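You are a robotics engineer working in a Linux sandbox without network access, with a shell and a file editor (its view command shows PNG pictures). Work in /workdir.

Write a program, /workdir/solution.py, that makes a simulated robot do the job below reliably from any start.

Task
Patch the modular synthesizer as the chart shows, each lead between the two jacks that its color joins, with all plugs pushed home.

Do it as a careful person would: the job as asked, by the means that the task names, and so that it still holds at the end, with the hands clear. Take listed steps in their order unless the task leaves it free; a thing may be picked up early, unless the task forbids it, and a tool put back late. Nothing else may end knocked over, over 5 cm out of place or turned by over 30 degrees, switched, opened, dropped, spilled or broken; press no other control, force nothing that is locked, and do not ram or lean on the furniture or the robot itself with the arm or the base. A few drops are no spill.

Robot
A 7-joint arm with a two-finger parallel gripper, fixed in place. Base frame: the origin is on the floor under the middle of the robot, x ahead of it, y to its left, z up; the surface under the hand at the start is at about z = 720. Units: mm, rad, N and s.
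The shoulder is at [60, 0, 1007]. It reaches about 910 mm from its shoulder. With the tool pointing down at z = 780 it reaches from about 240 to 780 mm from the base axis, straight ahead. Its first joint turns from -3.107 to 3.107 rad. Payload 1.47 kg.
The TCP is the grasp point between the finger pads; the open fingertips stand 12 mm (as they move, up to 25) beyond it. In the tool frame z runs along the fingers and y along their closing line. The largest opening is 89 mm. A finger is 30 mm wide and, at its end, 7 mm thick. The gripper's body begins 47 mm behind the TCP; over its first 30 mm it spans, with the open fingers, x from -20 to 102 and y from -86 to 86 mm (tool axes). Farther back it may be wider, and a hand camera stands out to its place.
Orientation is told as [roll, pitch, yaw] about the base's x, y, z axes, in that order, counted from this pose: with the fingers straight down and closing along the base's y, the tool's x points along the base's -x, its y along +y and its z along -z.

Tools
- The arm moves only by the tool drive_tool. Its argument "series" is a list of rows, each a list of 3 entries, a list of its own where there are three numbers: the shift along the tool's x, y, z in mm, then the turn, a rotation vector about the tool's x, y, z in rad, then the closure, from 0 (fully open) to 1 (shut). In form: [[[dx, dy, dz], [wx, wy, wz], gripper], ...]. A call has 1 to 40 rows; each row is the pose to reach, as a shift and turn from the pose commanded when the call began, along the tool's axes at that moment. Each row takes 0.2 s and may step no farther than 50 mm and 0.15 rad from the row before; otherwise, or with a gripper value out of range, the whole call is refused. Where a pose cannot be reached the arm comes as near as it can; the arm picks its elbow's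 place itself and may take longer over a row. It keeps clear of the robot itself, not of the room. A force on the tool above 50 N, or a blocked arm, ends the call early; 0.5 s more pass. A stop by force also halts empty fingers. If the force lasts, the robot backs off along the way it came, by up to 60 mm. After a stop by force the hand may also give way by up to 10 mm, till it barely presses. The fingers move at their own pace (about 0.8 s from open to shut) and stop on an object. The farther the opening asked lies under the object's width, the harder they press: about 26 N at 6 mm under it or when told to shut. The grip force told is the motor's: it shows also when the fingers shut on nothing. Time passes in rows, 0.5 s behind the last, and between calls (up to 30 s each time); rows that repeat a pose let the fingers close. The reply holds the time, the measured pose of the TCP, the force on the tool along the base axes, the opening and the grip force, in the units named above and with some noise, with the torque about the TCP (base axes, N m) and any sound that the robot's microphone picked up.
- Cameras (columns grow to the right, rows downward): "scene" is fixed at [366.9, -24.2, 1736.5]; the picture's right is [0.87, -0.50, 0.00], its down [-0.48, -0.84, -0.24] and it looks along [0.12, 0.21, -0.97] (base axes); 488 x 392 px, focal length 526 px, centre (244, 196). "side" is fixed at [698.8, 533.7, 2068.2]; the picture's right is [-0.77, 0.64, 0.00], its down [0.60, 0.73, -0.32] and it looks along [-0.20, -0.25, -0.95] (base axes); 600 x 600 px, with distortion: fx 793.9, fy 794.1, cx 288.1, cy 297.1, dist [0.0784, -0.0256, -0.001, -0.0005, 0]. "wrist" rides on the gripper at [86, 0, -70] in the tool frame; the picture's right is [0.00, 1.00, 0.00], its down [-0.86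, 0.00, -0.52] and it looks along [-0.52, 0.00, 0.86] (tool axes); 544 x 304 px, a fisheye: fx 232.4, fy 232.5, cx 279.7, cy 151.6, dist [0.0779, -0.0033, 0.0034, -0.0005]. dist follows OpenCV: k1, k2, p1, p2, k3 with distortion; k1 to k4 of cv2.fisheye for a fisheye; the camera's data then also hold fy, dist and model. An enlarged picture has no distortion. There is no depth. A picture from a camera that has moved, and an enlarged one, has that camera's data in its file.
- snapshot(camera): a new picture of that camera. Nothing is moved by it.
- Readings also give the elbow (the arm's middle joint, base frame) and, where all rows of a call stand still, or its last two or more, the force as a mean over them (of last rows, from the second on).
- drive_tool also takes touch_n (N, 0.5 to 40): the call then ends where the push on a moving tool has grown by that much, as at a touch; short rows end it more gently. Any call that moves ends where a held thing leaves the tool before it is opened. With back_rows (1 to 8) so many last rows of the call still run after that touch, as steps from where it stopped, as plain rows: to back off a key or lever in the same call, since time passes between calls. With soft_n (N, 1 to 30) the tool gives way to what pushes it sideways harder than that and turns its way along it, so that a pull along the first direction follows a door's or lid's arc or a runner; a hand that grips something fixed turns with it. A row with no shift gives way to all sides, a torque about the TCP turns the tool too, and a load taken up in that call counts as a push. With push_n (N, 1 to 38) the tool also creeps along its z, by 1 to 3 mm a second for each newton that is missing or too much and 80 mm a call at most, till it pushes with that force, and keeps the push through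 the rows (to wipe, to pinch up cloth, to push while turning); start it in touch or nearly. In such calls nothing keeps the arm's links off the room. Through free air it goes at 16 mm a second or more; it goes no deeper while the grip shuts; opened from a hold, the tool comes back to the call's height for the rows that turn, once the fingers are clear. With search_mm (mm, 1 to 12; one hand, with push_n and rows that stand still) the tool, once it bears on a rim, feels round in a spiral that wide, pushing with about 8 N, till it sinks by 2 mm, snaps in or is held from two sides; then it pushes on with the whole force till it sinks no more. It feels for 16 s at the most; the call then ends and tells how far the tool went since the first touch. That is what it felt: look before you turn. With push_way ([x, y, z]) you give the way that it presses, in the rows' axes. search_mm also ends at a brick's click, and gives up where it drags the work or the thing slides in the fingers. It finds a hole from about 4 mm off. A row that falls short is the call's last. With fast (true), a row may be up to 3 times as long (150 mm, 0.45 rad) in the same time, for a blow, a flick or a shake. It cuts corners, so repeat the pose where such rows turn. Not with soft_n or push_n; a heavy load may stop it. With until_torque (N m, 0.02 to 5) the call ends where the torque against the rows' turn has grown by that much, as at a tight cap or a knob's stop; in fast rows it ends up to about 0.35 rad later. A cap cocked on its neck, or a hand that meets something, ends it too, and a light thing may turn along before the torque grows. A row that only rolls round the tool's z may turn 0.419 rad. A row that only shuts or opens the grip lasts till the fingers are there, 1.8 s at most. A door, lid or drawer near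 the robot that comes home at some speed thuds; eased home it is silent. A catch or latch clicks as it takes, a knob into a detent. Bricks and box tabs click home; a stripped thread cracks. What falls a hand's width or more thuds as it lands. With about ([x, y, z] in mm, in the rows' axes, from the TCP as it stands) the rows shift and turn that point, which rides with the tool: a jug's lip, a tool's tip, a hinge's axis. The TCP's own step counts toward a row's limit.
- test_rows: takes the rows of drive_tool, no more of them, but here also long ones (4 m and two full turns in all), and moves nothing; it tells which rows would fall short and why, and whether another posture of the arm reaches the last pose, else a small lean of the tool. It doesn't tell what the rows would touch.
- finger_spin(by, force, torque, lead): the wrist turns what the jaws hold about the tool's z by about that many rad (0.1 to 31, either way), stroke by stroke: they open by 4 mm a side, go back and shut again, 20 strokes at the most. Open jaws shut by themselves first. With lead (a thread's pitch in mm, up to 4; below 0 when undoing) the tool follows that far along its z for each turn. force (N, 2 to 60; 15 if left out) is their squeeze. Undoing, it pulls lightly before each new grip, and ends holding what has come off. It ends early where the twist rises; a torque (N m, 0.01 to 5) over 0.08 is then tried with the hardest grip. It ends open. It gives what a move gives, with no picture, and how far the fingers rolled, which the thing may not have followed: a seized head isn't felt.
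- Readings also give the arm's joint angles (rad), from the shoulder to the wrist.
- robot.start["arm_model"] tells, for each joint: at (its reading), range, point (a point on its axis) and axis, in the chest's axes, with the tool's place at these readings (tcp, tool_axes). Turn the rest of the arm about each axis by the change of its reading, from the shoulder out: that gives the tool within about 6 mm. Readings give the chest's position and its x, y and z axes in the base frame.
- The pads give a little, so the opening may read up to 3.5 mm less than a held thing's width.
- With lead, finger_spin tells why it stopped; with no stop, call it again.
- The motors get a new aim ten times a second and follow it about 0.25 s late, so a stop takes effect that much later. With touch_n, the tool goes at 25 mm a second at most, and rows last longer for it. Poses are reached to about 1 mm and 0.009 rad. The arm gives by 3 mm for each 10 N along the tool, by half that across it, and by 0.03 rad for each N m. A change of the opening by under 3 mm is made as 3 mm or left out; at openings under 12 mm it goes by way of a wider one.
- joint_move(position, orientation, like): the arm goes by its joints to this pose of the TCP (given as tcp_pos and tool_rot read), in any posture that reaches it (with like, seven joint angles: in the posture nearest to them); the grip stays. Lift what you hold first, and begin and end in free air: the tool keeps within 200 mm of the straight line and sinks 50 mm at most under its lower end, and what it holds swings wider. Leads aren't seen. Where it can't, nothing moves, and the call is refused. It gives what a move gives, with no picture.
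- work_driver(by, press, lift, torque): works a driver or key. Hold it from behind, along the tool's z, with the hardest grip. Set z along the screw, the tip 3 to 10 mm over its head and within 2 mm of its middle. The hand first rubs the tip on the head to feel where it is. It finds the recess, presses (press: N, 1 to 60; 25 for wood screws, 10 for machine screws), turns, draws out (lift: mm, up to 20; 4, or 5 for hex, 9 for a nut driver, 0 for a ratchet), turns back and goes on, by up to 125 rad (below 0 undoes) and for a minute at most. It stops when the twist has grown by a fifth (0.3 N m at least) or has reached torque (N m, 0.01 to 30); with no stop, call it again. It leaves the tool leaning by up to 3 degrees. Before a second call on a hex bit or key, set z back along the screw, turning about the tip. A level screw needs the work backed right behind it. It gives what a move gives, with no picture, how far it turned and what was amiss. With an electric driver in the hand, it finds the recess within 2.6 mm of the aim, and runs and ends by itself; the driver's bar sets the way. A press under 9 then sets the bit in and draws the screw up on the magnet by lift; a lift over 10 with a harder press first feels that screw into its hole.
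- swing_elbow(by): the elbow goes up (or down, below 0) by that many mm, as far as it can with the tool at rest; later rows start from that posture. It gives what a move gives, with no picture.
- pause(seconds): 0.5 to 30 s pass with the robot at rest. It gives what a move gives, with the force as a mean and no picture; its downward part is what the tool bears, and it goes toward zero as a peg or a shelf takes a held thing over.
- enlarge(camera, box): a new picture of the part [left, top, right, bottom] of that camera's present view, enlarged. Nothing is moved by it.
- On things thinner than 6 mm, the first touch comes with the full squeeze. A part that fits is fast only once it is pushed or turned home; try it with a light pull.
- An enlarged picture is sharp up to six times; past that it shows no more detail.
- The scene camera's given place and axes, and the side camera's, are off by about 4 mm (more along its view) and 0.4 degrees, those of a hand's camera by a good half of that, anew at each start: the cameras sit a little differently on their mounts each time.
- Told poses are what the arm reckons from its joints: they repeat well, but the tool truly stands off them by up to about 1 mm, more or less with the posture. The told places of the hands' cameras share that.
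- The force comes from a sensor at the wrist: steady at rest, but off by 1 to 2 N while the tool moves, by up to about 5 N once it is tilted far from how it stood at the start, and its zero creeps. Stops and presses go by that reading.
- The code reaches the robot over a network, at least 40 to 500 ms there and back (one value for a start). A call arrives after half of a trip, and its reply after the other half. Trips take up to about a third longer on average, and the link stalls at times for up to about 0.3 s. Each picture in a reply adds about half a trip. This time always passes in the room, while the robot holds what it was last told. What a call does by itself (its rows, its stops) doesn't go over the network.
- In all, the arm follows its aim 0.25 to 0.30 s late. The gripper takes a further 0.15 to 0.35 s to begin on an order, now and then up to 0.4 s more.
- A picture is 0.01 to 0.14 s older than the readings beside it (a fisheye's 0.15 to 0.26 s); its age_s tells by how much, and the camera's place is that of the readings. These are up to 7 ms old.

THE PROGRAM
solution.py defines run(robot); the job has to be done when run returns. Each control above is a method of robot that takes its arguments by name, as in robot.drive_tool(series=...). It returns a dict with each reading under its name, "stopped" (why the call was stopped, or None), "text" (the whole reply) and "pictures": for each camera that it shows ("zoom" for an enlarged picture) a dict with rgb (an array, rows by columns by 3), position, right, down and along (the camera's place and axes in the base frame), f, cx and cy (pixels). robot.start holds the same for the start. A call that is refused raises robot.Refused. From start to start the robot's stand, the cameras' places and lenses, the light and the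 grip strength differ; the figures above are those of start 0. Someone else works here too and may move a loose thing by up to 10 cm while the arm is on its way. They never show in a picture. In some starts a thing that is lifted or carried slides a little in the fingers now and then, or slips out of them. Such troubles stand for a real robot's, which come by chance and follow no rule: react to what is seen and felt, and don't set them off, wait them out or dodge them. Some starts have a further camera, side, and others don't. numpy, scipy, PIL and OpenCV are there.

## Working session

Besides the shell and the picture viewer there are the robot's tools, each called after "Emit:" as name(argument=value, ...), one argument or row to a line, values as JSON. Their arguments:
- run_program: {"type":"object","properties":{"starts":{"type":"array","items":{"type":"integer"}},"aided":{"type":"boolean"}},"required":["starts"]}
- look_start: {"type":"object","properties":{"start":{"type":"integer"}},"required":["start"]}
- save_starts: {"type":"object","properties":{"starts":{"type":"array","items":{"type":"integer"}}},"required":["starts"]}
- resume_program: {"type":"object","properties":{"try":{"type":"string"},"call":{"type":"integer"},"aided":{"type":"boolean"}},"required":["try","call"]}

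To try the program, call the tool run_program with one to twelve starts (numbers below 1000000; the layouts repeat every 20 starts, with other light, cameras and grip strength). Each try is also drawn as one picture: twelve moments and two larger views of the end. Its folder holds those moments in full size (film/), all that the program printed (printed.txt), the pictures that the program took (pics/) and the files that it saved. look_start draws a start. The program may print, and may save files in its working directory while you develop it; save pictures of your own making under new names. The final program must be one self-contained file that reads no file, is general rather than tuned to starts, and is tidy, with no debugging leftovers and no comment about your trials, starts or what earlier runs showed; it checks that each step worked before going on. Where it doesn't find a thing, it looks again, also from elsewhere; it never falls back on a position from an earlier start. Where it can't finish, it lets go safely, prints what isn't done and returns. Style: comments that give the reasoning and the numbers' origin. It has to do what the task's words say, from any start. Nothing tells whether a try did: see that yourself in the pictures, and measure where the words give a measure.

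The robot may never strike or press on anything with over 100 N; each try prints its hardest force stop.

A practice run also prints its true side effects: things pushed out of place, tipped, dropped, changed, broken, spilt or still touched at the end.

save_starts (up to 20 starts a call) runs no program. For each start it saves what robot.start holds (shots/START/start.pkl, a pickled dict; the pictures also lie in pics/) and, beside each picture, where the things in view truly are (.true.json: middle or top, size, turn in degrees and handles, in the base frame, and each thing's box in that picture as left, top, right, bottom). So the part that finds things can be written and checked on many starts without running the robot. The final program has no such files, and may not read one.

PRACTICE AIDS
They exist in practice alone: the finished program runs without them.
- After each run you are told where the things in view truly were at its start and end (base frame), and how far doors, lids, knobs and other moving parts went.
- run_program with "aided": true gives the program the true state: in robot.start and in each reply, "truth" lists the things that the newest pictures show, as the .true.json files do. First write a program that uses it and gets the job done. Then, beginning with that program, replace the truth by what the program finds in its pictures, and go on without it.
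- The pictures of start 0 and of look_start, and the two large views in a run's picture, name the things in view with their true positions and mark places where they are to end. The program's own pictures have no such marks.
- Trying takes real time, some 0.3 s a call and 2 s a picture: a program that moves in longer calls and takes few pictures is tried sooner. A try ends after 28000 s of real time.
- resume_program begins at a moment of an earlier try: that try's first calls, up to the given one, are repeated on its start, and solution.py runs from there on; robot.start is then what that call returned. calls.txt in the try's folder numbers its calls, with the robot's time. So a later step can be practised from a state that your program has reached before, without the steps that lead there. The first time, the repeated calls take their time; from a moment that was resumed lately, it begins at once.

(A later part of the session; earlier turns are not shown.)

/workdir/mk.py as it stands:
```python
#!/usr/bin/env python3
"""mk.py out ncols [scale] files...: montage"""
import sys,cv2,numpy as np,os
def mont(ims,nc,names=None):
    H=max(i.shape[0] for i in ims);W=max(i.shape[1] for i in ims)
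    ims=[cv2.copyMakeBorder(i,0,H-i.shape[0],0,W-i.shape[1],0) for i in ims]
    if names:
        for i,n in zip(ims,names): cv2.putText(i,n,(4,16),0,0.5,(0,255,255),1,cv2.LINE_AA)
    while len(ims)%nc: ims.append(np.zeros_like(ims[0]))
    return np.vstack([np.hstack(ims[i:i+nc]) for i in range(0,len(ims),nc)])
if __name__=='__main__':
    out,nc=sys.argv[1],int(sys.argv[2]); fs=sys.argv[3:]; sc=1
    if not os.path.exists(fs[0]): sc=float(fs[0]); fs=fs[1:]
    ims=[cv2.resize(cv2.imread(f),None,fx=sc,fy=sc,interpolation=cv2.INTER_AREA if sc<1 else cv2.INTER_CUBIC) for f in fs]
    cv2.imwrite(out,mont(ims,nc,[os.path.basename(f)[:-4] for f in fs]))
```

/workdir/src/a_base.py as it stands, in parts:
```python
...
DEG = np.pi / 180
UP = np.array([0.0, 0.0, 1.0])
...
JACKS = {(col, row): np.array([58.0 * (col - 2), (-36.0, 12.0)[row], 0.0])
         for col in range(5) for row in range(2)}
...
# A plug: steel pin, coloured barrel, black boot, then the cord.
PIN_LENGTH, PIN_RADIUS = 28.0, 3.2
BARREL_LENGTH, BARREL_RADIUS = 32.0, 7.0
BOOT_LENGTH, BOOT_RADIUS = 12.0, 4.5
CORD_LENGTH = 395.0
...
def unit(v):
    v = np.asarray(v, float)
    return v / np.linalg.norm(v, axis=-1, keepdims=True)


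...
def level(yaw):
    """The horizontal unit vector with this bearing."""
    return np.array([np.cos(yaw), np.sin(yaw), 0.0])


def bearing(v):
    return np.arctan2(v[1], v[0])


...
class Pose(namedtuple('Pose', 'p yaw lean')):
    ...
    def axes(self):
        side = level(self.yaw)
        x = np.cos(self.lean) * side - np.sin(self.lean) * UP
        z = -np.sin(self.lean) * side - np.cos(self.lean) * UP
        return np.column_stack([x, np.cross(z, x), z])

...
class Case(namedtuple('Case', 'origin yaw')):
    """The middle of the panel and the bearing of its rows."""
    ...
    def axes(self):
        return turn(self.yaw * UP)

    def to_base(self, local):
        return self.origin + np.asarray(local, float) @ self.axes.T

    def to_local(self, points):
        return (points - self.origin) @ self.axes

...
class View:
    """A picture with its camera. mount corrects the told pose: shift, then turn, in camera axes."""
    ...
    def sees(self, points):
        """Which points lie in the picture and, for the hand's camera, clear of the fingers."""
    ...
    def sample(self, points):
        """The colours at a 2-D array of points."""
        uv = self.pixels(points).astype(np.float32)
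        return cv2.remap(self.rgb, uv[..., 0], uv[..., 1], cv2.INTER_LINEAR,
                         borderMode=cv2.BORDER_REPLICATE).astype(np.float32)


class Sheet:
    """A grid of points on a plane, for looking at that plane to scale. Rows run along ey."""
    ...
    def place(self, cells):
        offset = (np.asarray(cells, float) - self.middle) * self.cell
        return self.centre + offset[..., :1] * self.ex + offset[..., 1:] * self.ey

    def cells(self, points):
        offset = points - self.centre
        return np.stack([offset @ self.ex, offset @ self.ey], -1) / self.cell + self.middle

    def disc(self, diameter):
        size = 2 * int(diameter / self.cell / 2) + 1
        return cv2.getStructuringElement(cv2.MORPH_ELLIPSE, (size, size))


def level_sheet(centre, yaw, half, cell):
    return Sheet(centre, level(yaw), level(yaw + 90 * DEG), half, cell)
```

Emit:
run_program(
  starts=[0,2,3],
)

```text
start 0: the program ran to its end; ended at 49 s after 50 calls; force stops 0; side effects: none; picture: runs/014_start0/film.png
truly, at the start (base frame, mm): red patch lead middle [268.0, 522.0, 732.0]; red patch plug middle [154.0, 441.0, 737.0], turned -45.0 degrees; red patch plug middle [186.0, 409.0, 737.0], turned -45.0 degrees; yellow patch lead middle [734.0, 56.0, 732.0]; yellow patch plug middle [621.0, -26.0, 737.0], turned -45.0 degrees; yellow patch plug middle [653.0, -58.0, 737.0], turned -45.0 degrees; green patch lead middle [335.0, 455.0, 732.0]; green patch plug middle [222.0, 374.0, 737.0], turned -45.0 degrees; green patch plug middle [254.0, 342.0, 737.0], turned -45.0 degrees; blue patch lead middle [667.0, 123.0, 732.0]; blue patch plug middle [554.0, 41.0, 737.0], turned -45.0 degrees; blue patch plug middle [586.0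, 10.0, 737.0], turned -45.0 degrees; white patch lead middle [415.0, 156.0, 732.0]; white patch plug middle [302.0, 237.0, 737.0], turned -145.0 degrees; white patch plug middle [334.0, 269.0, 737.0], turned 62.0 degrees; modular synthesizer case middle [488.0, 276.0, 759.0], turned -45.0 degrees
truly, at the end (base frame, mm): red patch lead middle [268.0, 522.0, 732.0]; red patch plug middle [154.0, 441.0, 737.0], turned -45.0 degrees; red patch plug middle [186.0, 409.0, 737.0], turned -45.0 degrees; yellow patch lead middle [734.0, 56.0, 732.0]; yellow patch plug middle [621.0, -26.0, 737.0], turned -45.0 degrees; yellow patch plug middle [653.0, -58.0, 737.0], turned -45.0 degrees; green patch lead middle [335.0, 455.0, 732.0]; green patch plug middle [222.0, 374.0, 737.0], turned -45.0 degrees; green patch plug middle [254.0, 342.0, 737.0], turned -45.0 degrees; blue patch lead middle [667.0, 123.0, 732.0]; blue patch plug middle [554.0, 41.0, 737.0], turned -45.0 degrees; blue patch plug middle [586.0, 10.0, 737.0], turned -45.0 degrees; white patch lead middle [415.0, 156.0, 732.0]; white patch plug middle [302.0, 237.0, 737.0], turned -145.0 degrees; white patch plug middle [334.0, 269.0, 737.0], turned 62.0 degrees; modular job board middle [467.0, 255.0, 725.0], turned -45.0 degrees
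3471574
   #16 test None
   #17 drive n=8  t=26.0 p=[438.1, 263.3, 929.7] F=[0.9, 0.0, -0.2] w=28.5 q=[0.2, -0.2, 0.5, 2.5, -0.3, 0.5, -2.3]  
   #18 enlarge {'camera': 'wrist', 'box': [164, 0, 392, 227]} pic4
8 (544, 544, 3)
Case(origin=array([487.8434698 , 275.57697529, 781.44191147]), yaw=np.float64(-0.7891637793593778)) [ 1.93  1.54 -4.6 ] [-0.04 -0.08  0.22] 0.25361933135330467
   #19 test None
   #20 drive n=22  t=31.4 p=[470.9, 268.4, 1053.9] F=[0.5, -0.2, -0.6] w=28.5 q=[0.1, -0.4, 0.4, 2.4, 0.9, 0.6, -1.2]  
   #21 drive n=3  t=32.6 p=[473.8, 268.7, 1066.7] F=[0.7, 0.1, -0.4] w=28.5 q=[0.1, -0.4, 0.5, 2.5, 1.1, 0.4, -1.1]  
   #22 enlarge {'camera': 'wrist', 'box': [158, 0, 398, 239]} pic5
   #23 snapshot {'camera': 'wrist'} pic6
   #24 test None
   #25 drive n=9  t=35.2 p=[201.9, 351.6, 970.3] F=[0.7, 0.3, -0.2] w=28.5 q=[0.3, -0.7, 0.8, 2.5, 0.7, 1.0, -0.5]  
   #26 enlarge {'camera': 'wrist', 'box': [180, 0, 377, 196]} pic7
   #27 snapshot {'camera': 'wrist'} pic8
   #28 test None
   #29 drive n=8  t=37.6 p=[332.8, 145.7, 972.6] F=[0.3, -0.2, -0.3] w=28.5 q=[-0.1, -0.9, 0.5, 2.7, 0.5, 1.0, -0.4]  
   #30 enlarge {'camera': 'wrist', 'box': [180, 0, 375, 195]} pic9
   #31 snapshot {'camera': 'wrist'} pic10
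   #32 test None
   #33 drive n=8  t=40.0 p=[556.9, 12.0, 972.5] F=[0.1, 0.3, -0.5] w=28.5 q=[-0.6, -0.1, 0.6, 2.2, 0.1, 0.8, -0.1]  
   #34 enlarge {'camera': 'wrist', 'box': [180, 0, 375, 195]} pic11
   #35 snapshot {'camera': 'wrist'} pic12
   #36 test None
   #37 drive n=5  t=41.8 p=[600.6, -39.9, 860.5] F=[0.3, -0.1, -0.5] w=28.5 q=[-0.6, 0.4, 0.6, 1.9, -0.3, 0.9, 0.2]  
   #38 enlarge {'camera': 'wrist', 'box': [211, 16, 345, 149]} pic13
   #39 test None
   #40 drive n=4  t=43.3 p=[533.8, 22.4, 861.7] F=[0.2, -0.2, -0.6] w=28.5 q=[-0.6, 0.2, 0.6, 2.2, -0.2, 0.8, 0.1]  
   #41 enlarge {'camera': 'wrist', 'box': [211, 17, 343, 149]} pic14
   #42 test None
   #43 drive n=9  t=45.9 p=[291.6, 229.1, 862.0] F=[0.5, -0.2, -0.4] w=28.5 q=[-0.1, -0.5, 0.9, 2.7, 0.5, 0.8, -0.4]  
   #44 enlarge {'camera': 'wrist', 'box': [212, 15, 345, 148]} pic15
   #45 test None
   #46 drive n=5  t=47.6 p=[222.6, 327.7, 861.3] F=[0.2, 0.0, -0.5] w=28.5 q=[0.0, -0.4, 1.1, 2.6, 0.4, 0.8, -0.3]  
   #47 enlarge {'camera': 'wrist', 'box': [211, 18, 343, 150]} pic16
   #48 test None
   #49 drive n=4  t=49.1 p=[161.8, 392.7, 862.3] F=[0.6, -0.2, -0.7] w=28.5 q=[-0.0, -0.2, 1.3, 2.4, 0.3, 0.8, -0.2]  
   #50 enlarge {'camera': 'wrist', 'box': [210, 18, 342, 149]} pic17

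start 2: the program ran to its end; ended at 55 s after 50 calls; force stops 0; side effects: none; picture: runs/014_start2/film.png
truly, at the start (base frame, mm): red patch lead middle [303.0, 699.0, 732.0]; red patch plug middle [190.0, 618.0, 737.0], turned -45.0 degrees; red patch plug middle [222.0, 586.0, 737.0], turned -45.0 degrees; yellow patch lead middle [770.0, 232.0, 732.0]; yellow patch plug middle [657.0, 151.0, 737.0], turned -45.0 degrees; yellow patch plug middle [688.0, 119.0, 737.0], turned -45.0 degrees; green patch lead middle [370.0, 632.0, 732.0]; green patch plug middle [257.0, 551.0, 737.0], turned -45.0 degrees; green patch plug middle [289.0, 519.0, 737.0], turned -45.0 degrees; blue patch lead middle [702.0, 299.0, 732.0]; blue patch plug middle [589.0, 218.0, 737.0], turned -45.0 degrees; blue patch plug middle [621.0, 186.0, 737.0], turned -45.0 degrees; white patch lead middle [451.0, 333.0, 732.0]; white patch plug middle [338.0, 414.0, 737.0], turned -145.0 degrees; white patch plug middle [370.0, 446.0, 737.0], turned 62.0 degrees; modular synthesizer case middle [523.0, 452.0, 759.0], turned -45.0 degrees
truly, at the end (base frame, mm): red patch lead middle [303.0, 699.0, 732.0]; red patch plug middle [190.0, 618.0, 737.0], turned -45.0 degrees; red patch plug middle [222.0, 586.0, 737.0], turned -45.0 degrees; yellow patch lead middle [770.0, 232.0, 732.0]; yellow patch plug middle [657.0, 151.0, 737.0], turned -45.0 degrees; yellow patch plug middle [688.0, 119.0, 737.0], turned -45.0 degrees; green patch lead middle [370.0, 632.0, 732.0]; green patch plug middle [257.0, 551.0, 737.0], turned -45.0 degrees; green patch plug middle [289.0, 519.0, 737.0], turned -45.0 degrees; blue patch lead middle [702.0, 299.0, 732.0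]; blue patch plug middle [589.0, 218.0, 737.0], turned -45.0 degrees; blue patch plug middle [621.0, 186.0, 737.0], turned -45.0 degrees; white patch lead middle [451.0, 333.0, 732.0]; white patch plug middle [338.0, 414.0, 737.0], turned -145.0 degrees; white patch plug middle [370.0, 446.0, 737.0], turned 62.0 degrees; modular job board middle [502.0, 431.0, 725.0], turned -45.0 degrees
.23] 0.19138147827769
   #16 test None
   #17 drive n=8  t=27.1 p=[475.1, 441.1, 929.6] F=[-0.3, -0.3, 0.2] w=27.5 q=[0.5, 0.3, 0.4, 1.9, -0.7, 0.8, -1.9]  
   #18 enlarge {'camera': 'wrist', 'box': [162, 0, 394, 232]} pic4
8 (544, 544, 3)
Case(origin=array([523.8523069 , 453.04410736, 780.03535739]), yaw=np.float64(-0.7879488746555785)) [ 0.28 -0.38  2.24] [-0.14  0.16  0.15] 0.1856069096051749
   #19 test None
   #20 drive n=22  t=32.9 p=[507.5, 445.2, 1052.1] F=[-0.9, 0.1, -0.4] w=27.5 q=[0.4, 0.1, 0.4, 2.0, 0.4, 0.3, -0.6]  
   #21 drive n=3  t=34.2 p=[509.4, 446.6, 1065.1] F=[-1.1, -0.2, -0.4] w=27.5 q=[0.5, 0.1, 0.3, 2.1, -0.1, 0.1, 0.1]  
   #22 enlarge {'camera': 'wrist', 'box': [157, 0, 400, 243]} pic5
   #23 snapshot {'camera': 'wrist'} pic6
   #24 test None
   #25 drive n=9  t=37.4 p=[241.3, 527.1, 970.1] F=[-0.2, 0.2, 0.0] w=27.5 q=[0.7, 0.1, 0.5, 2.0, -0.1, 0.8, 0.1]  
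   #26 enlarge {'camera': 'wrist', 'box': [178, 0, 378, 199]} pic7
   #27 snapshot {'camera': 'wrist'} pic8
   #28 test None
   #29 drive n=8  t=40.3 p=[378.2, 308.2, 970.0] F=[-0.5, 0.2, 0.2] w=27.5 q=[0.5, -0.3, 0.3, 2.4, 0.1, 0.8, -0.1]  
   #30 enlarge {'camera': 'wrist', 'box': [178, 0, 377, 199]} pic9
   #31 snapshot {'camera': 'wrist'} pic10
   #32 test None
   #33 drive n=8  t=43.2 p=[595.1, 170.9, 970.3] F=[-0.5, 0.0, 0.1] w=27.5 q=[0.2, 0.1, 0.1, 2.0, -0.0, 0.8, 0.0]  
   #34 enlarge {'camera': 'wrist', 'box': [178, 0, 377, 199]} pic11
   #35 snapshot {'camera': 'wrist'} pic12
   #36 test None
   #37 drive n=5  t=45.5 p=[637.9, 126.7, 859.8] F=[0.0, 0.2, 0.1] w=27.5 q=[0.2, 0.5, -0.0, 1.7, 0.0, 1.0, -0.0]  
   #38 enlarge {'camera': 'wrist', 'box': [209, 14, 346, 151]} pic13
   #39 test None
   #40 drive n=4  t=47.5 p=[572.0, 190.6, 860.2] F=[-0.2, 0.0, 0.0] w=27.5 q=[0.3, 0.4, 0.0, 1.9, -0.0, 0.9, 0.0]  
   #41 enlarge {'camera': 'wrist', 'box': [210, 15, 347, 152]} pic14
   #42 test None
   #43 drive n=9  t=50.4 p=[335.3, 403.0, 860.4] F=[-0.1, 0.1, -0.1] w=27.5 q=[0.7, 0.2, 0.3, 2.1, -0.1, 0.8, 0.1]  
   #44 enlarge {'camera': 'wrist', 'box': [208, 16, 345, 152]} pic15
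   #45 test None
   #46 drive n=5  t=52.5 p=[260.4, 503.2, 860.7] F=[-0.3, 0.2, 0.2] w=27.5 q=[0.8, 0.4, 0.4, 1.9, -0.2, 0.9, 0.1]  
   #47 enlarge {'camera': 'wrist', 'box': [210, 15, 347, 151]} pic16
   #48 test None
   #49 drive n=4  t=54.4 p=[197.6, 569.1, 860.6] F=[-0.2, 0.1, 0.1] w=27.5 q=[1.0, 0.5, 0.4, 1.7, -0.3, 1.0, 0.2]  
   #50 enlarge {'camera': 'wrist', 'box': [210, 15, 346, 152]} pic17

start 3: the program ran to its end; ended at 50 s after 50 calls; force stops 0; side effects: none; picture: runs/014_start3/film.png
truly, at the start (base frame, mm): red patch lead middle [232.0, 557.0, 732.0]; red patch plug middle [119.0, 476.0, 737.0], turned -45.0 degrees; red patch plug middle [151.0, 444.0, 737.0], turned -45.0 degrees; yellow patch lead middle [699.0, 91.0, 732.0]; yellow patch plug middle [586.0, 9.0, 737.0], turned -45.0 degrees; yellow patch plug middle [618.0, -22.0, 737.0], turned -45.0 degrees; green patch lead middle [300.0, 490.0, 732.0]; green patch plug middle [186.0, 409.0, 737.0], turned -45.0 degrees; green patch plug middle [218.0, 377.0, 737.0], turned -45.0 degrees; blue patch lead middle [631.0, 158.0, 732.0]; blue patch plug middle [519.0, 77.0, 737.0], turned -45.0 degrees; blue patch plug middle [550.0, 45.0, 737.0], turned -45.0 degrees; white patch lead middle [380.0, 191.0, 732.0]; white patch plug middle [267.0, 273.0, 737.0], turned -145.0 degrees; white patch plug middle [299.0, 304.0, 737.0], turned 62.0 degrees
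truly, at the end (base frame, mm): red patch lead middle [232.0, 557.0, 732.0]; red patch plug middle [119.0, 476.0, 737.0], turned -45.0 degrees; red patch plug middle [151.0, 444.0, 737.0], turned -45.0 degrees; yellow patch lead middle [699.0, 91.0, 732.0]; yellow patch plug middle [586.0, 9.0, 737.0], turned -45.0 degrees; yellow patch plug middle [618.0, -22.0, 737.0], turned -45.0 degrees; green patch lead middle [300.0, 490.0, 732.0]; green patch plug middle [186.0, 409.0, 737.0], turned -45.0 degrees; green patch plug middle [218.0, 377.0, 737.0], turned -45.0 degrees; blue patch lead middle [631.0, 158.0, 732.0]; blue patch plug middle [519.0, 77.0, 737.0], turned -45.0 degrees; blue patch plug middle [550.0, 45.0, 737.0], turned -45.0 degrees; white patch lead middle [380.0, 191.0, 732.0]; white patch plug middle [267.0, 273.0, 737.0], turned -145.0 degrees; white patch plug middle [299.0, 304.0, 737.0], turned 62.0 degrees; modular job board middle [431.0, 290.0, 725.0], turned -45.0 degrees
0.22084743005003463
   #16 test None
   #17 drive n=8  t=25.9 p=[403.7, 298.8, 929.1] F=[0.8, 0.1, -1.3] w=27.7 q=[0.3, -0.2, 0.5, 2.5, -0.4, 0.5, -2.1]  
   #18 enlarge {'camera': 'wrist', 'box': [166, 0, 398, 231]} pic4
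8 (544, 544, 3)
Case(origin=array([452.24880252, 310.60496454, 780.70375679]), yaw=np.float64(-0.7888385990806449)) [-1.11 -1.92 -1.19] [-0.2  -0.13  0.03] 0.2709264990452284
   #19 test None
   #20 drive n=22  t=31.2 p=[435.0, 302.8, 1053.4] F=[0.7, 0.6, -1.6] w=27.7 q=[0.2, -0.4, 0.4, 2.5, 0.9, 0.5, -1.1]  
   #21 drive n=3  t=32.5 p=[437.6, 303.2, 1065.4] F=[0.9, 0.3, -2.3] w=27.7 q=[0.2, -0.5, 0.5, 2.5, 1.0, 0.3, -0.9]  
   #22 enlarge {'camera': 'wrist', 'box': [160, 0, 402, 242]} pic5
   #23 snapshot {'camera': 'wrist'} pic6
   #24 test None
   #25 drive n=9  t=35.1 p=[173.1, 384.2, 970.8] F=[0.3, 0.2, -0.4] w=27.7 q=[0.3, -0.7, 0.9, 2.5, 0.7, 0.9, -0.5]  
   #26 enlarge {'camera': 'wrist', 'box': [181, 0, 379, 197]} pic7
   #27 snapshot {'camera': 'wrist'} pic8
   #28 test None
   #29 drive n=8  t=37.6 p=[300.5, 173.2, 970.1] F=[0.4, 0.3, -0.6] w=27.7 q=[0.1, -1.0, 0.5, 2.8, 0.5, 1.1, -0.4]  
   #30 enlarge {'camera': 'wrist', 'box': [182, 0, 381, 198]} pic9
   #31 snapshot {'camera': 'wrist'} pic10
   #32 test None
   #33 drive n=8  t=40.1 p=[520.9, 42.4, 971.4] F=[0.6, 0.1, -0.4] w=27.7 q=[-0.5, -0.2, 0.5, 2.3, 0.2, 0.8, -0.1]  
   #34 enlarge {'camera': 'wrist', 'box': [181, 0, 379, 197]} pic11
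   #35 snapshot {'camera': 'wrist'} pic12
   #36 test None
   #37 drive n=5  t=42.1 p=[566.0, -6.8, 860.5] F=[0.2, -0.1, 0.1] w=27.7 q=[-0.5, 0.3, 0.5, 2.1, -0.2, 0.8, 0.1]  
   #38 enlarge {'camera': 'wrist', 'box': [215, 21, 349, 156]} pic13
   #39 test None
   #40 drive n=4  t=43.7 p=[497.7, 55.0, 861.8] F=[0.0, 0.1, 0.2] w=27.7 q=[-0.5, 0.1, 0.6, 2.3, -0.1, 0.8, 0.0]  
   #41 enlarge {'camera': 'wrist', 'box': [215, 18, 349, 152]} pic14
   #42 test None
   #43 drive n=9  t=46.3 p=[260.8, 261.3, 861.4] F=[0.2, -0.3, 0.3] w=27.7 q=[0.1, -0.5, 0.9, 2.7, 0.5, 0.8, -0.4]  
   #44 enlarge {'camera': 'wrist', 'box': [215, 18, 349, 153]} pic15
   #45 test None
   #46 drive n=5  t=48.1 p=[191.1, 360.7, 861.7] F=[0.3, 0.2, -0.1] w=27.7 q=[0.1, -0.3, 1.1, 2.5, 0.4, 0.8, -0.3]  
   #47 enlarge {'camera': 'wrist', 'box': [213, 20, 347, 155]} pic16
   #48 test None
   #49 drive n=4  t=49.7 p=[128.3, 426.0, 860.8] F=[-0.1, -0.3, 0.1] w=27.7 q=[0.0, 0.1, 1.4, 2.3, -0.2, 0.8, 0.1]  
   #50 enlarge {'camera': 'wrist', 'box': [216, 19, 351, 154]} pic17
```

```bash
cd /workdir && python3 - <<'EOF'
import pickle,cv2,numpy as np
from mk import mont
log=pickle.load(open('runs/014_start0/log.pkl','rb'))
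ims=[list(l[3].values())[0]['rgb'][...,::-1].copy() for l in log]
idx=[0,2,4,5,7,9,11,13,14,15,16,17]
cv2.imwrite('v/a.png',cv2.resize(mont([ims[i] for i in idx],4,[str(i) for i in idx]),None,fx=.72,fy=.72,interpolation=cv2.INTER_AREA))
EOF
grep -v '#' runs/014_start0/printed.txt | cut -c1-200
```

```text
Case(origin=array([490.76471863, 274.26471863, 780.        ]), yaw=np.float64(-0.7853981633974483))
10 (544, 544, 3)
Case(origin=array([486.99635891, 277.48643308, 776.56351503]), yaw=np.float64(-0.785367758228782)) [ 0. -0.  0.] [ 0.01 -0.03 -0.01] 0.01584100698229796
6 (544, 544, 3)
Case(origin=array([488.12732114, 276.78584378, 776.40822881]), yaw=np.float64(-0.7851902390581187)) [ 1.26 -0.38  0.04] [-0.01 -0.02 -0.  ] 0.031755754861310964
8 (544, 544, 3)
Case(origin=array([487.95261991, 276.0431065 , 780.05349707]), yaw=np.float64(-0.7857038014243943)) [ 1.91  0.9  -3.42] [-0.03 -0.08  0.02] 0.08452257791460341
6 (544, 544, 3)
Case(origin=array([487.84262124, 275.88486946, 780.48634066]), yaw=np.float64(-0.7865075304509415)) [ 2.34  1.01 -3.86] [-0.07 -0.16  0.03] 0.08446650563471574
8 (544, 544, 3)
Case(origin=array([487.8434698 , 275.57697529, 781.44191147]), yaw=np.float64(-0.7891637793593778)) [ 1.93  1.54 -4.6 ] [-0.04 -0.08  0.22] 0.25361933135330467
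```

View /workdir/v/a.png

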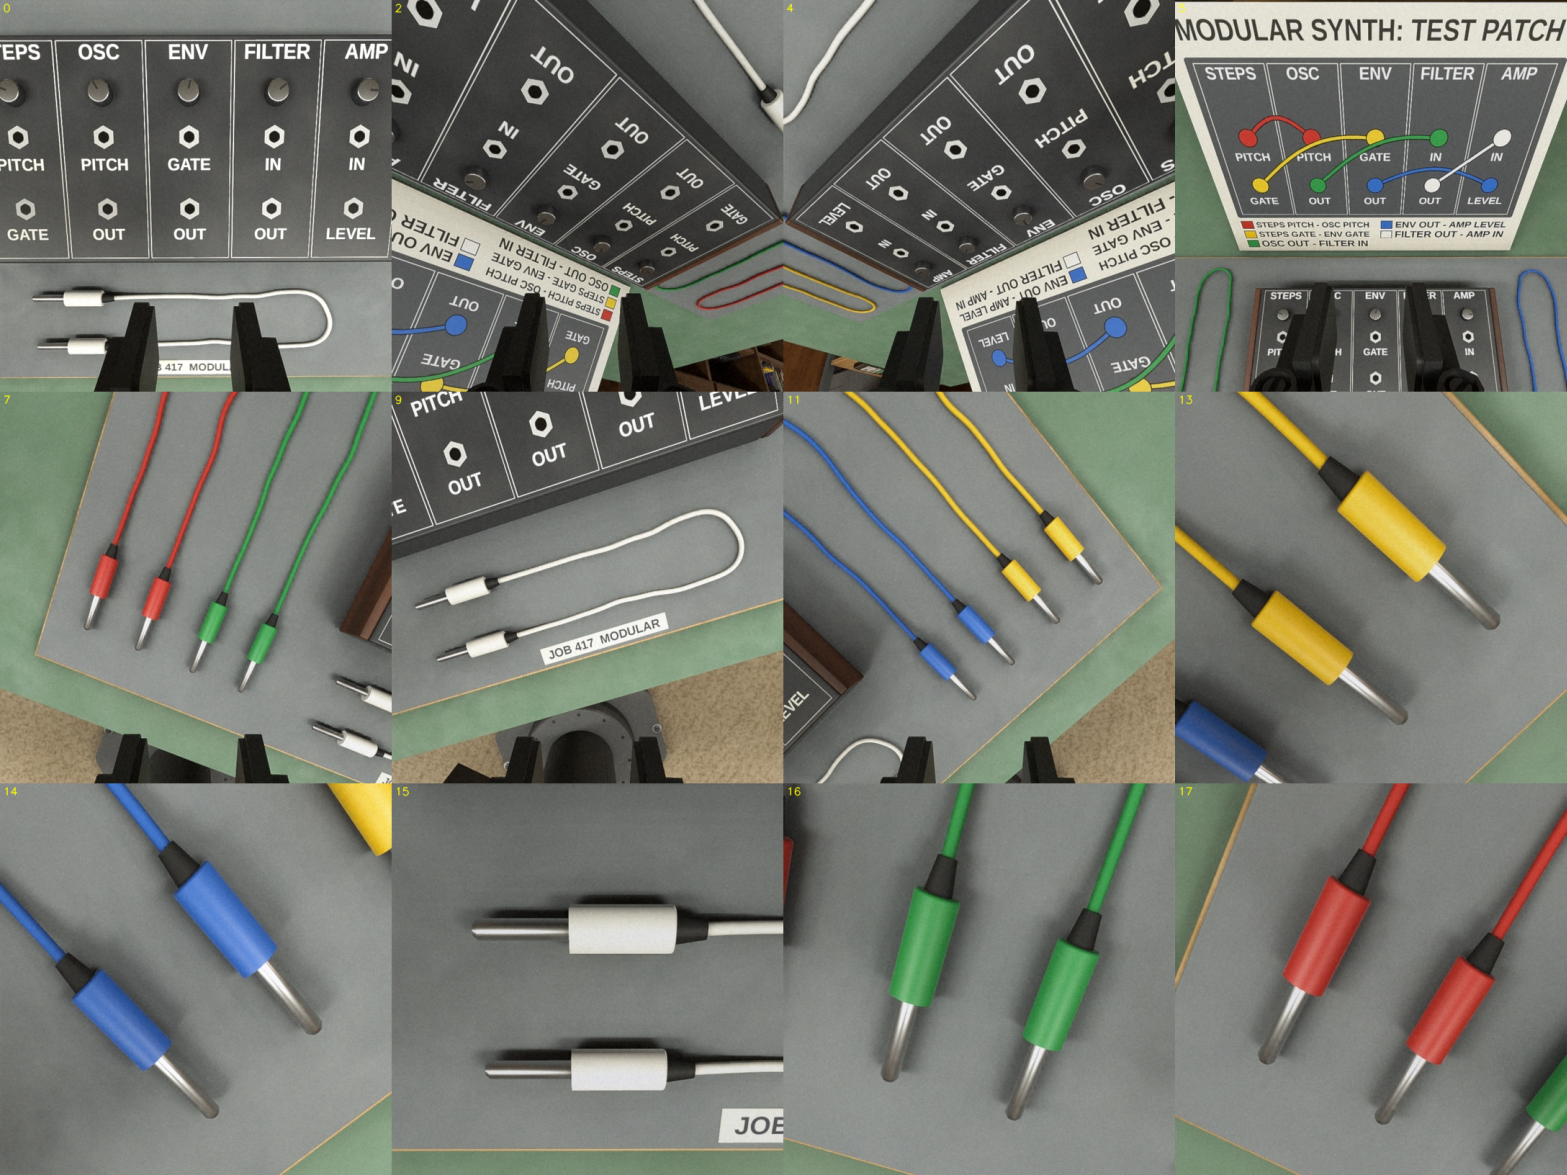

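```bash
cd /workdir && cat > dl.py <<'EOF'
import glob,pickle,sys
for f in sorted(glob.glob('/workdir/src/[a-z]_*.py')): exec(compile(open(f).read(),f,'exec'))
from mk import mont
def pics(run):
    log=pickle.load(open(glob.glob(f'/workdir/runs/{run}*/log.pkl')[0],'rb'))
    return [dict(list(l[3].values())[0],n=l[0],reading=l[4]) for l in log]
def show(ims,nc,sc=1,names=None,out='/workdir/v/a.png'):
    ims=[np.clip(i,0,255).astype(np.uint8) for i in ims]
    ims=[(np.dstack([i]*3) if i.ndim==2 else i[...,::-1]).copy() for i in ims]
    ims=[cv2.resize(i,None,fx=sc,fy=sc,interpolation=cv2.INTER_AREA if sc<1 else cv2.INTER_CUBIC) for i in ims]
    cv2.imwrite(out,mont(ims,nc,[str(n) for n in (names or range(len(ims)))]))
np.set_printoptions(precision=2,suppress=True,linewidth=200)
EOF
cat > t2.py <<'EOF'
from dl import *
ims=[]
for run,o,m in [('014_start0',[487.9,275.9,780.4],[2.3,1,-3.9,0,0,0]),('014_start2',[523.8,453,780],[.3,-.4,2.2,0,0,0]),('014_start3',[452.3,310.6,780.7],[-1.1,-1.9,-1.2,0,0,0])]:
    P=pics(run); case=Case(np.array(o),-45*DEG); m=np.array(m,float)
    v=View(P[0],m); print('panel',np.median(v.sample(level_sheet(case.origin,case.yaw,(100,40),1).points),(0,1)))
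    for k,x,y,yaw in [(13,353,-120,-90),(14,212,-120,-90),(15,-104,-114,180),(16,-212,-120,-90),(17,-353,-120,-90)]:
        v=View(P[k],m); sh=level_sheet(case.to_base([x,y,-43]),case.yaw+yaw*DEG,(45,15),0.2)
        im=v.sample(sh.points); ims.append(im)
        print(k,'mat',np.median(v.rgb,(0,1)),'barrel',im[75,200],im[50,200],im[100,200],'boot',im[75,80])
    v=View(P[7],m); print('table',v.rgb[100,40],v.rgb[300,20])
    v=View(P[9],m); print('label',np.percentile(v.sample(level_sheet(case.to_base([0,-183,-50]),case.yaw,(30,5),1).points),80,(0,1)))
for im in ims:
    for x in (-36,-24,8,36): im[:12,int(225+x*5)]=255
show(ims,3,1)
EOF
python3 t2.py
```

```text
panel [81. 81. 78.]
13 mat [123. 126. 116.] barrel [235. 212. 101.] [218. 180.  36.] [220. 178.  33.] boot [51. 51. 49.]
14 mat [129. 134. 132.] barrel [ 91. 125. 193.] [ 77. 117. 189.] [ 49.  87. 154.] boot [49. 49. 45.]
15 mat [114. 118. 112.] barrel [221. 221. 219.] [185. 185. 170.] [221. 221. 214.] boot [59. 61. 55.]
16 mat [127. 133. 126.] barrel [ 98. 174. 108.] [ 52. 138.  69.] [ 78. 159.  88.] boot [53. 55. 49.]
17 mat [124. 125. 119.] barrel [205. 108.  98.] [168.  51.  42.] [182.  72.  62.] boot [53. 50. 46.]
table [121 142 115] [135 158 132]
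label [248. 248. 243.]
panel [87. 85. 84.]
13 mat [123. 124. 115.] barrel [238. 215. 114.] [223. 181.  52.] [225. 181.  33.] boot [56. 54. 51.]
14 mat [135. 137. 139.] barrel [ 79. 116. 191.] [ 61.  98. 174.] [ 67. 103. 173.] boot [51. 49. 47.]
15 mat [120. 122. 117.] barrel [242. 240. 233.] [200. 194. 181.] [236. 232. 222.] boot [71. 71. 68.]
16 mat [148. 152. 146.] barrel [109. 194. 121.] [ 69. 160.  85.] [ 74. 170.  88.] boot [67. 66. 63.]
17 mat [133. 132. 127.] barrel [207.  83.  74.] [188.  61.  53.] [180.  56.  46.] boot [56. 55. 52.]
table [125 146 121] [134 158 130]
label [255. 255. 255.]
panel [73. 71. 68.]
13 mat [120. 121. 110.] barrel [231. 204. 106.] [217. 174.  41.] [213. 170.  22.] boot [54. 51. 48.]
14 mat [132. 133. 131.] barrel [ 81. 116. 182.] [ 55.  95. 162.] [ 64.  98. 167.] boot [51. 51. 45.]
15 mat [117. 119. 111.] barrel [234. 226. 216.] [193. 186. 168.] [226. 218. 204.] boot [64. 61. 57.]
16 mat [119. 123. 114.] barrel [ 86. 159.  93.] [ 44. 117.  58.] [ 70. 147.  80.] boot [48. 46. 41.]
17 mat [119. 118. 110.] barrel [190.  82.  74.] [165.  44.  36.] [170.  57.  47.] boot [52. 49. 46.]
table [111 129 103] [114 135 110]
label [238. 234. 225.]
```

View /workdir/v/a.png

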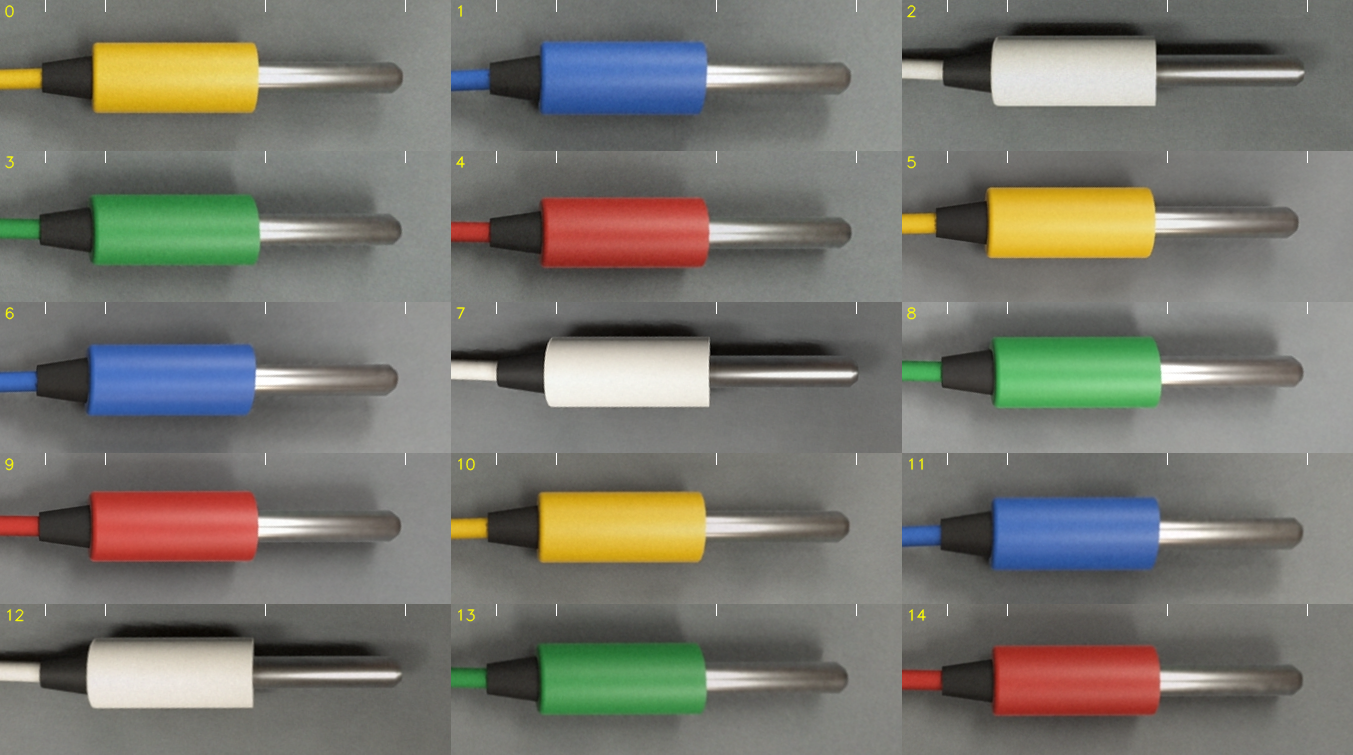

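```bash
cd /workdir/src && sed -i 's/PIN_LENGTH, PIN_RADIUS = 28.0, 3.2/PIN_LENGTH, PIN_RADIUS = 30.0, 3.2/; s/BOOT_LENGTH, BOOT_RADIUS = 12.0, 4.5/BOOT_LENGTH, BOOT_RADIUS = 10.0, 4.5/' a_base.py && cat > d_see.py <<'EOF'
# ---------------------------------------------------------------- colours and the chart

HUES = {'red': 4.0, 'yellow': 47.0, 'green': 131.0, 'blue': 219.0}      # degrees
COLOURS = (*HUES, 'white')


def colour_mask(rgb, colour, white_from):
    """Where a picture has a lead's colour. White is what is pale and brighter than white_from."""
    hue, saturation, value = np.moveaxis(cv2.cvtColor(rgb, cv2.COLOR_RGB2HSV), -1, 0)
    if colour == 'white':
        mask = (saturation < 0.22) & (value > white_from)
    else:                            # the leads' saturation is over 0.45, the bench's under 0.25
        mask = (np.abs((hue - HUES[colour] + 180) % 360 - 180) < 22) & (saturation > 0.33) & (value > 20)
    return mask.astype(np.uint8)


def chart_sheet(case):
    """The plane in which the chart stands: behind the case, leaning back by 30 degrees."""
    return Sheet(case.to_base([0.0, 216.0, 68.0]), case.axes[:, 0],
                 case.axes @ [0.0, np.sin(30 * DEG), np.cos(30 * DEG)], (330, 190), 1.5)


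def read_chart(view, case):
    """{colour: its two jacks}, or None. The chart draws each jack as a disc of its lead's colour."""
    sheet = chart_sheet(case)
    rgb, seen = view.sample(sheet.points), view.sees(sheet.points)
    if not seen.any():
        return None
    paper = np.percentile(rgb.mean(2)[seen], 95)
    inside = sheet.disc(19).astype(np.float32)
    around = sheet.disc(40).astype(np.float32)
    around = np.pad(np.zeros_like(sheet.disc(30), np.float32), (len(around) - len(sheet.disc(30))) // 2,
                    constant_values=1) * around
    # The legend's squares have the same colours, but lie on paper and not on the dark drawing.
    on_drawing = cv2.filter2D((rgb.mean(2) < 0.7 * paper).astype(np.float32), -1, around / around.sum()) > 0.65
    discs = []
    for colour in COLOURS:
        cover = cv2.filter2D(colour_mask(rgb, colour, 0.8 * paper).astype(np.float32), -1, inside / inside.sum())
        cover *= on_drawing & seen
        for _ in range(2):
            row, col = np.unravel_index(cover.argmax(), cover.shape)
            if cover[row, col] < 0.5:                    # a drawn cord alone covers a third
                return None
            discs.append((row * sheet.cell, col * sheet.cell, colour))
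            cv2.circle(cover, (int(col), int(row)), int(25 / sheet.cell), 0, -1)
    discs.sort()
    rows = [sorted(half, key=lambda disc: disc[1]) for half in (discs[:5], discs[5:])]
    across = np.array([[disc[1] for disc in row] for row in rows])
    pitch = np.diff(across).mean()
    if np.abs(np.diff(across) - pitch).max() > 0.3 * pitch or np.abs(across[0] - across[1]).max() > 0.4 * pitch:
        return None
    return {colour: [(col, row) for col, row in JACKS if rows[row][col][2] == colour] for colour in COLOURS}


# ---------------------------------------------------------------- plugs that lie about

class Plug(namedtuple('Plug', 'middle axis')):
    """The middle of a plug's barrel and the direction of its pin."""

    def along(self, distance):
        return self.middle + np.multiply.outer(distance, self.axis)

    @property
    def tip(self):
        return self.along(BARREL_LENGTH / 2 + PIN_LENGTH)

    def rims(self):
        """Points on the barrel's two ends, whose edges are rounded by about a millimetre."""
        u = unit(np.cross(self.axis, UP if abs(self.axis[2]) < 0.9 else level(0)))
        angles = np.arange(24) * 15 * DEG
        ring = np.outer(np.cos(angles), u) + np.outer(np.sin(angles), np.cross(self.axis, u))
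        return np.vstack([self.along(end * (BARREL_LENGTH / 2 - back)) + radius * ring for end in (-1, 1)
                          for back, radius in ((0.0, BARREL_RADIUS - 1.2), (1.2, BARREL_RADIUS))])


# A barrel's outline as a camera at eye sees it against a level plane, and a first guess of the plug.
Outline = namedtuple('Outline', 'eye points guess')
SIDES = np.array([level(a) for a in np.arange(24) * 15 * DEG])


def against_plane(points, eye, z):
    return eye + (points - eye) * (z - eye[2]) / (points[..., 2:] - eye[2])


def pin_evidence(view, plug, colour):
    """Above zero where the pin is at the end that plug says: the other has a black boot and a cord."""
    across = np.outer(np.linspace(-1, 1, 7), unit(np.cross(plug.axis, UP)))

    def patch(end, first, last, half_width):
        stations = end * (BARREL_LENGTH / 2 + np.linspace(first, last, 8))
        return view.sample(plug.along(stations)[:, None] + half_width * across)

    barrel = patch(1, -24, -8, 3).max(2).mean()
    shine = [np.percentile(patch(end, 3, 8, 2).mean(2), 80) for end in (1, -1)]
    cord = [colour_mask(patch(end, 12, 17, 3), colour, 0.85 * barrel).any(1).mean() for end in (1, -1)]
    return np.log((shine[0] + 5) / (shine[1] + 5)) + (0.3 if colour == 'white' else 0.8) * (cord[1] - cord[0])


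def find_barrels(view, colour, sheet):
    """The outlines of this colour's barrels that lie at about a level sheet's height."""
    rgb, seen = view.sample(sheet.points), view.sees(sheet.points)
    if not seen.any():
        return []
    ground = np.median(rgb.max(2)[seen])
    whole = cv2.erode(seen.astype(np.uint8), sheet.disc(3), borderValue=0)
    outlines = []
    for white_from in ground * np.array([1.35, 1.6, 1.15, 2.1] if colour == 'white' else [0]):
        # Opening drops the cords (4 mm) and leaves the barrels (14 mm).
        mask = cv2.morphologyEx(colour_mask(rgb, colour, white_from) * seen, cv2.MORPH_OPEN, sheet.disc(5.5))
        mask &= cv2.dilate(cv2.morphologyEx(mask, cv2.MORPH_OPEN, sheet.disc(9.5)), sheet.disc(3))
        for contour in cv2.findContours(mask, cv2.RETR_EXTERNAL, cv2.CHAIN_APPROX_NONE)[0]:
            middle, size, angle = cv2.minAreaRect(contour)
            width, length = np.sort(size) * sheet.cell
            if not (10.5 < width < 23 and 19 < length < 50 and 1.3 < length / width < 3.3
                    and cv2.contourArea(contour) > 0.75 * size[0] * size[1]
                    and whole[contour[:, 0, 1], contour[:, 0, 0]].all()):
                continue
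            angle = angle * DEG + (90 * DEG if size[0] < size[1] else 0)
            guess = Plug(sheet.place(middle), np.cos(angle) * sheet.ex + np.sin(angle) * sheet.ey)
            evidence = pin_evidence(view, guess, colour)
            if abs(evidence) > 0.15 and all(np.linalg.norm(o.guess.middle - guess.middle) > 8 for o in outlines):
                # The contour runs through the middles of the outermost cells.
                points = sheet.place(contour[:, 0])
                points += 0.4 * sheet.cell * unit(points - guess.middle)
                outlines.append(Outline(view.position, points, guess._replace(axis=np.sign(evidence) * guess.axis)))
    return outlines


def fit_plug(outlines, resting_z):
    """The plug whose barrel has these outlines, and the misfit in mm.

    Outlines are compared by their extent in 24 directions. One outline leaves height and
    slope uncertain, so lying flat at resting_z is preferred.
    """
    def plug_of(v):
        return Plug(v[:3], np.cos(v[4]) * level(v[3]) + np.sin(v[4]) * UP)

    def errors(v):
        rims = plug_of(v).rims()
        out = [(against_plane(rims, o.eye, o.points[0, 2]) @ SIDES.T).max(0) - (o.points @ SIDES.T).max(0)
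               for o in outlines]
        return np.r_[np.concatenate(out), (v[2] - resting_z) / 15, v[4] / 0.15]

    guess = outlines[-1].guess
    fit = least_squares(errors, np.r_[guess.middle, bearing(guess.axis), 0.0], loss='soft_l1', f_scale=0.5,
                        x_scale=[1, 1, 1, 0.05, 0.05])
    return plug_of(fit.x), np.sqrt(np.mean(fit.fun[:-2] ** 2))


EOF
cd /workdir; cat > t3.py <<'EOF'
from dl import *
import time
for run,o,m in [('014_start0',[487.9,275.9,780.4],[2.3,1,-3.9,0,0,0]),('014_start2',[523.8,453,780],[.3,-.4,2.2,0,0,0]),('014_start3',[452.3,310.6,780.7],[-1.1,-1.9,-1.2,0,0,0])]:
    P=pics(run); case=Case(np.array(o),-45*DEG); m=np.array(m,float)
    print(read_chart(View(P[5],m,True),case)); print(read_chart(View(P[6],m,True),case)==read_chart(View(P[5],m,True),case), [read_chart(View(p),case) is not None for p in pickle.load(open(f'shots/{run[-1]}/start.pkl','rb'))['pictures'].values()])
    for col,k0,k1,c in [('red',7,17,(-330,-120)),('green',7,16,(-235,-120)),('white',9,15,(-104,-136)),('blue',11,14,(235,-120)),('yellow',11,13,(330,-120))]:
        t=time.time()
        A=find_barrels(View(P[k0],m,True),col,level_sheet(case.to_base([*c,-43]),case.yaw,(200,200),1.0))
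        B=find_barrels(View(P[k1],m,True),col,level_sheet(case.to_base([*c,-43]),case.yaw,(70,70),0.4))
        s=f'{col} {len(A)} {len(B)}'
        for b in B[:1]:
            a=min(A,key=lambda a:np.linalg.norm(a.guess.middle-b.guess.middle))
            for O in ([a],[b],[a,b]):
                p,e=fit_plug(O,737); s+=f' | {case.to_local(p.along(10))} {(bearing(p.axis)-case.yaw)/DEG:.1f} {p.axis[2]/DEG:.1f} e{e:.2f}'
            s+=f' ev {pin_evidence(View(P[k1],m,True),p,col):.2f}'
        print(s,round(time.time()-t,2))
EOF
python3 t3.py
```

```text
{'red': [(0, 1), (1, 1)], 'yellow': [(0, 0), (2, 1)], 'green': [(1, 0), (3, 1)], 'blue': [(2, 0), (4, 0)], 'white': [(3, 0), (4, 1)]}
False [False, False, True]
red 2 2 | [-306.23 -118.14  -34.2 ] -89.8 3.8 e0.16 | [-307.35 -118.73  -40.74] -90.3 0.7 e0.11 | [-307.13 -118.71  -41.11] -90.6 2.2 e0.32 ev 2.25 0.12
green 2 2 | [-212.53 -118.25  -41.14] -90.0 -2.2 e0.16 | [-211.   -120.18  -45.75] -90.3 0.9 e0.13 | [-212.28 -118.53  -40.63] -89.3 -2.7 e0.49 ev 2.24 0.11
white 2 2 | [-110.   -112.17  -60.87] 179.3 -10.9 e0.47 | [-102.85 -115.19  -50.19] 179.0 8.1 e0.57 | [-103.32 -113.64  -43.47] 179.6 -23.7 e1.00 ev 0.49 0.16
blue 2 2 | [ 257.64 -118.62  -41.43] -90.1 -2.2 e0.26 | [ 257.4  -119.13  -43.53] -90.0 -0.5 e0.08 | [ 257.52 -118.85  -42.38] -90.1 -1.3 e0.25 ev 2.24 0.12
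yellow 2 2 | [ 350.57 -118.04  -32.72] -89.3 2.2 e0.16 | [ 353.72 -119.35  -40.27] -89.8 -0.5 e0.07 | [ 353.04 -119.21  -42.98] -90.6 1.8 e0.65 ev 2.28 0.12
{'red': [(0, 1), (1, 1)], 'yellow': [(0, 0), (2, 1)], 'green': [(1, 0), (3, 1)], 'blue': [(2, 0), (4, 0)], 'white': [(3, 0), (4, 1)]}
False [False, False, True]
red 2 2 | [-308.21 -118.49  -40.15] -90.1 -7.2 e0.25 | [-309.19 -118.84  -40.55] -90.3 0.4 e0.16 | [-308.63 -118.94  -42.2 ] -90.1 -0.6 e0.35 ev 2.26 0.12
green 2 2 | [-212.94 -118.97  -47.38] -90.2 -1.7 e0.23 | [-212.51 -120.13  -45.9 ] -90.2 0.3 e0.12 | [-213.48 -119.1   -42.66] -89.9 -0.8 e0.47 ev 2.13 0.12
white 2 2 | [-111.94 -111.8   -63.14] 180.5 -0.5 e0.43 | [-103.17 -114.94  -50.32] 179.0 8.3 e0.60 | [-104.36 -113.5   -44.28] 179.7 -21.4 e1.04 ev 0.34 0.14
blue 2 2 | [ 256.49 -117.87  -43.01] -90.0 -0.6 e0.14 | [ 257.39 -119.12  -43.98] -90.0 -0.0 e0.11 | [ 257.04 -117.96  -39.65] -89.8 -0.2 e0.43 ev 2.15 0.12
yellow 2 2 | [ 349.69 -117.2   -33.55] -89.0 -3.3 e0.19 | [ 352.32 -117.6   -39.03] -89.9 0.8 e0.08 | [ 351.86 -117.9   -41.86] -90.4 0.8 e0.50 ev 2.25 0.12
{'red': [(0, 1), (1, 1)], 'yellow': [(0, 0), (2, 1)], 'green': [(1, 0), (3, 1)], 'blue': [(2, 0), (4, 0)], 'white': [(3, 0), (4, 1)]}
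False [False, False, False]
red 2 2 | [-350.86 -117.45  -32.85] -90.8 -2.5 e0.20 | [-352.95 -118.86  -40.28] -90.6 1.1 e0.12 | [-352.71 -118.51  -40.03] -90.3 1.9 e0.51 ev 2.32 0.11
green 2 2 | [-212.96 -118.23  -45.06] -91.0 -0.2 e0.23 | [-211.67 -119.32  -45.86] -90.5 0.3 e0.12 | [-212.96 -118.38  -42.6 ] -90.3 -0.9 e0.49 ev 2.26 0.11
white 2 2 | [-109.28 -111.62  -58.7 ] 180.0 -0.1 e0.36 | [-102.15 -114.81  -49.92] 179.2 6.5 e0.57 | [-103.77 -113.1   -42.33] 180.0 -0.2 e1.06 ev 0.72 0.23
blue 2 2 | [ 258.4  -117.92  -37.64] -89.3 -1.3 e0.14 | [ 258.14 -119.56  -43.29] -90.1 0.6 e0.10 | [ 258.31 -118.35  -38.37] -89.4 3.7 e0.41 ev 2.23 0.1
yellow 2 2 | [ 350.06 -117.42  -30.35] -89.8 -1.4 e0.25 | [ 352.93 -118.19  -39.4 ] -90.1 -0.0 e0.10 | [ 352.64 -118.3   -40.8 ] -90.2 -0.5 e0.49 ev 2.25 0.12
```

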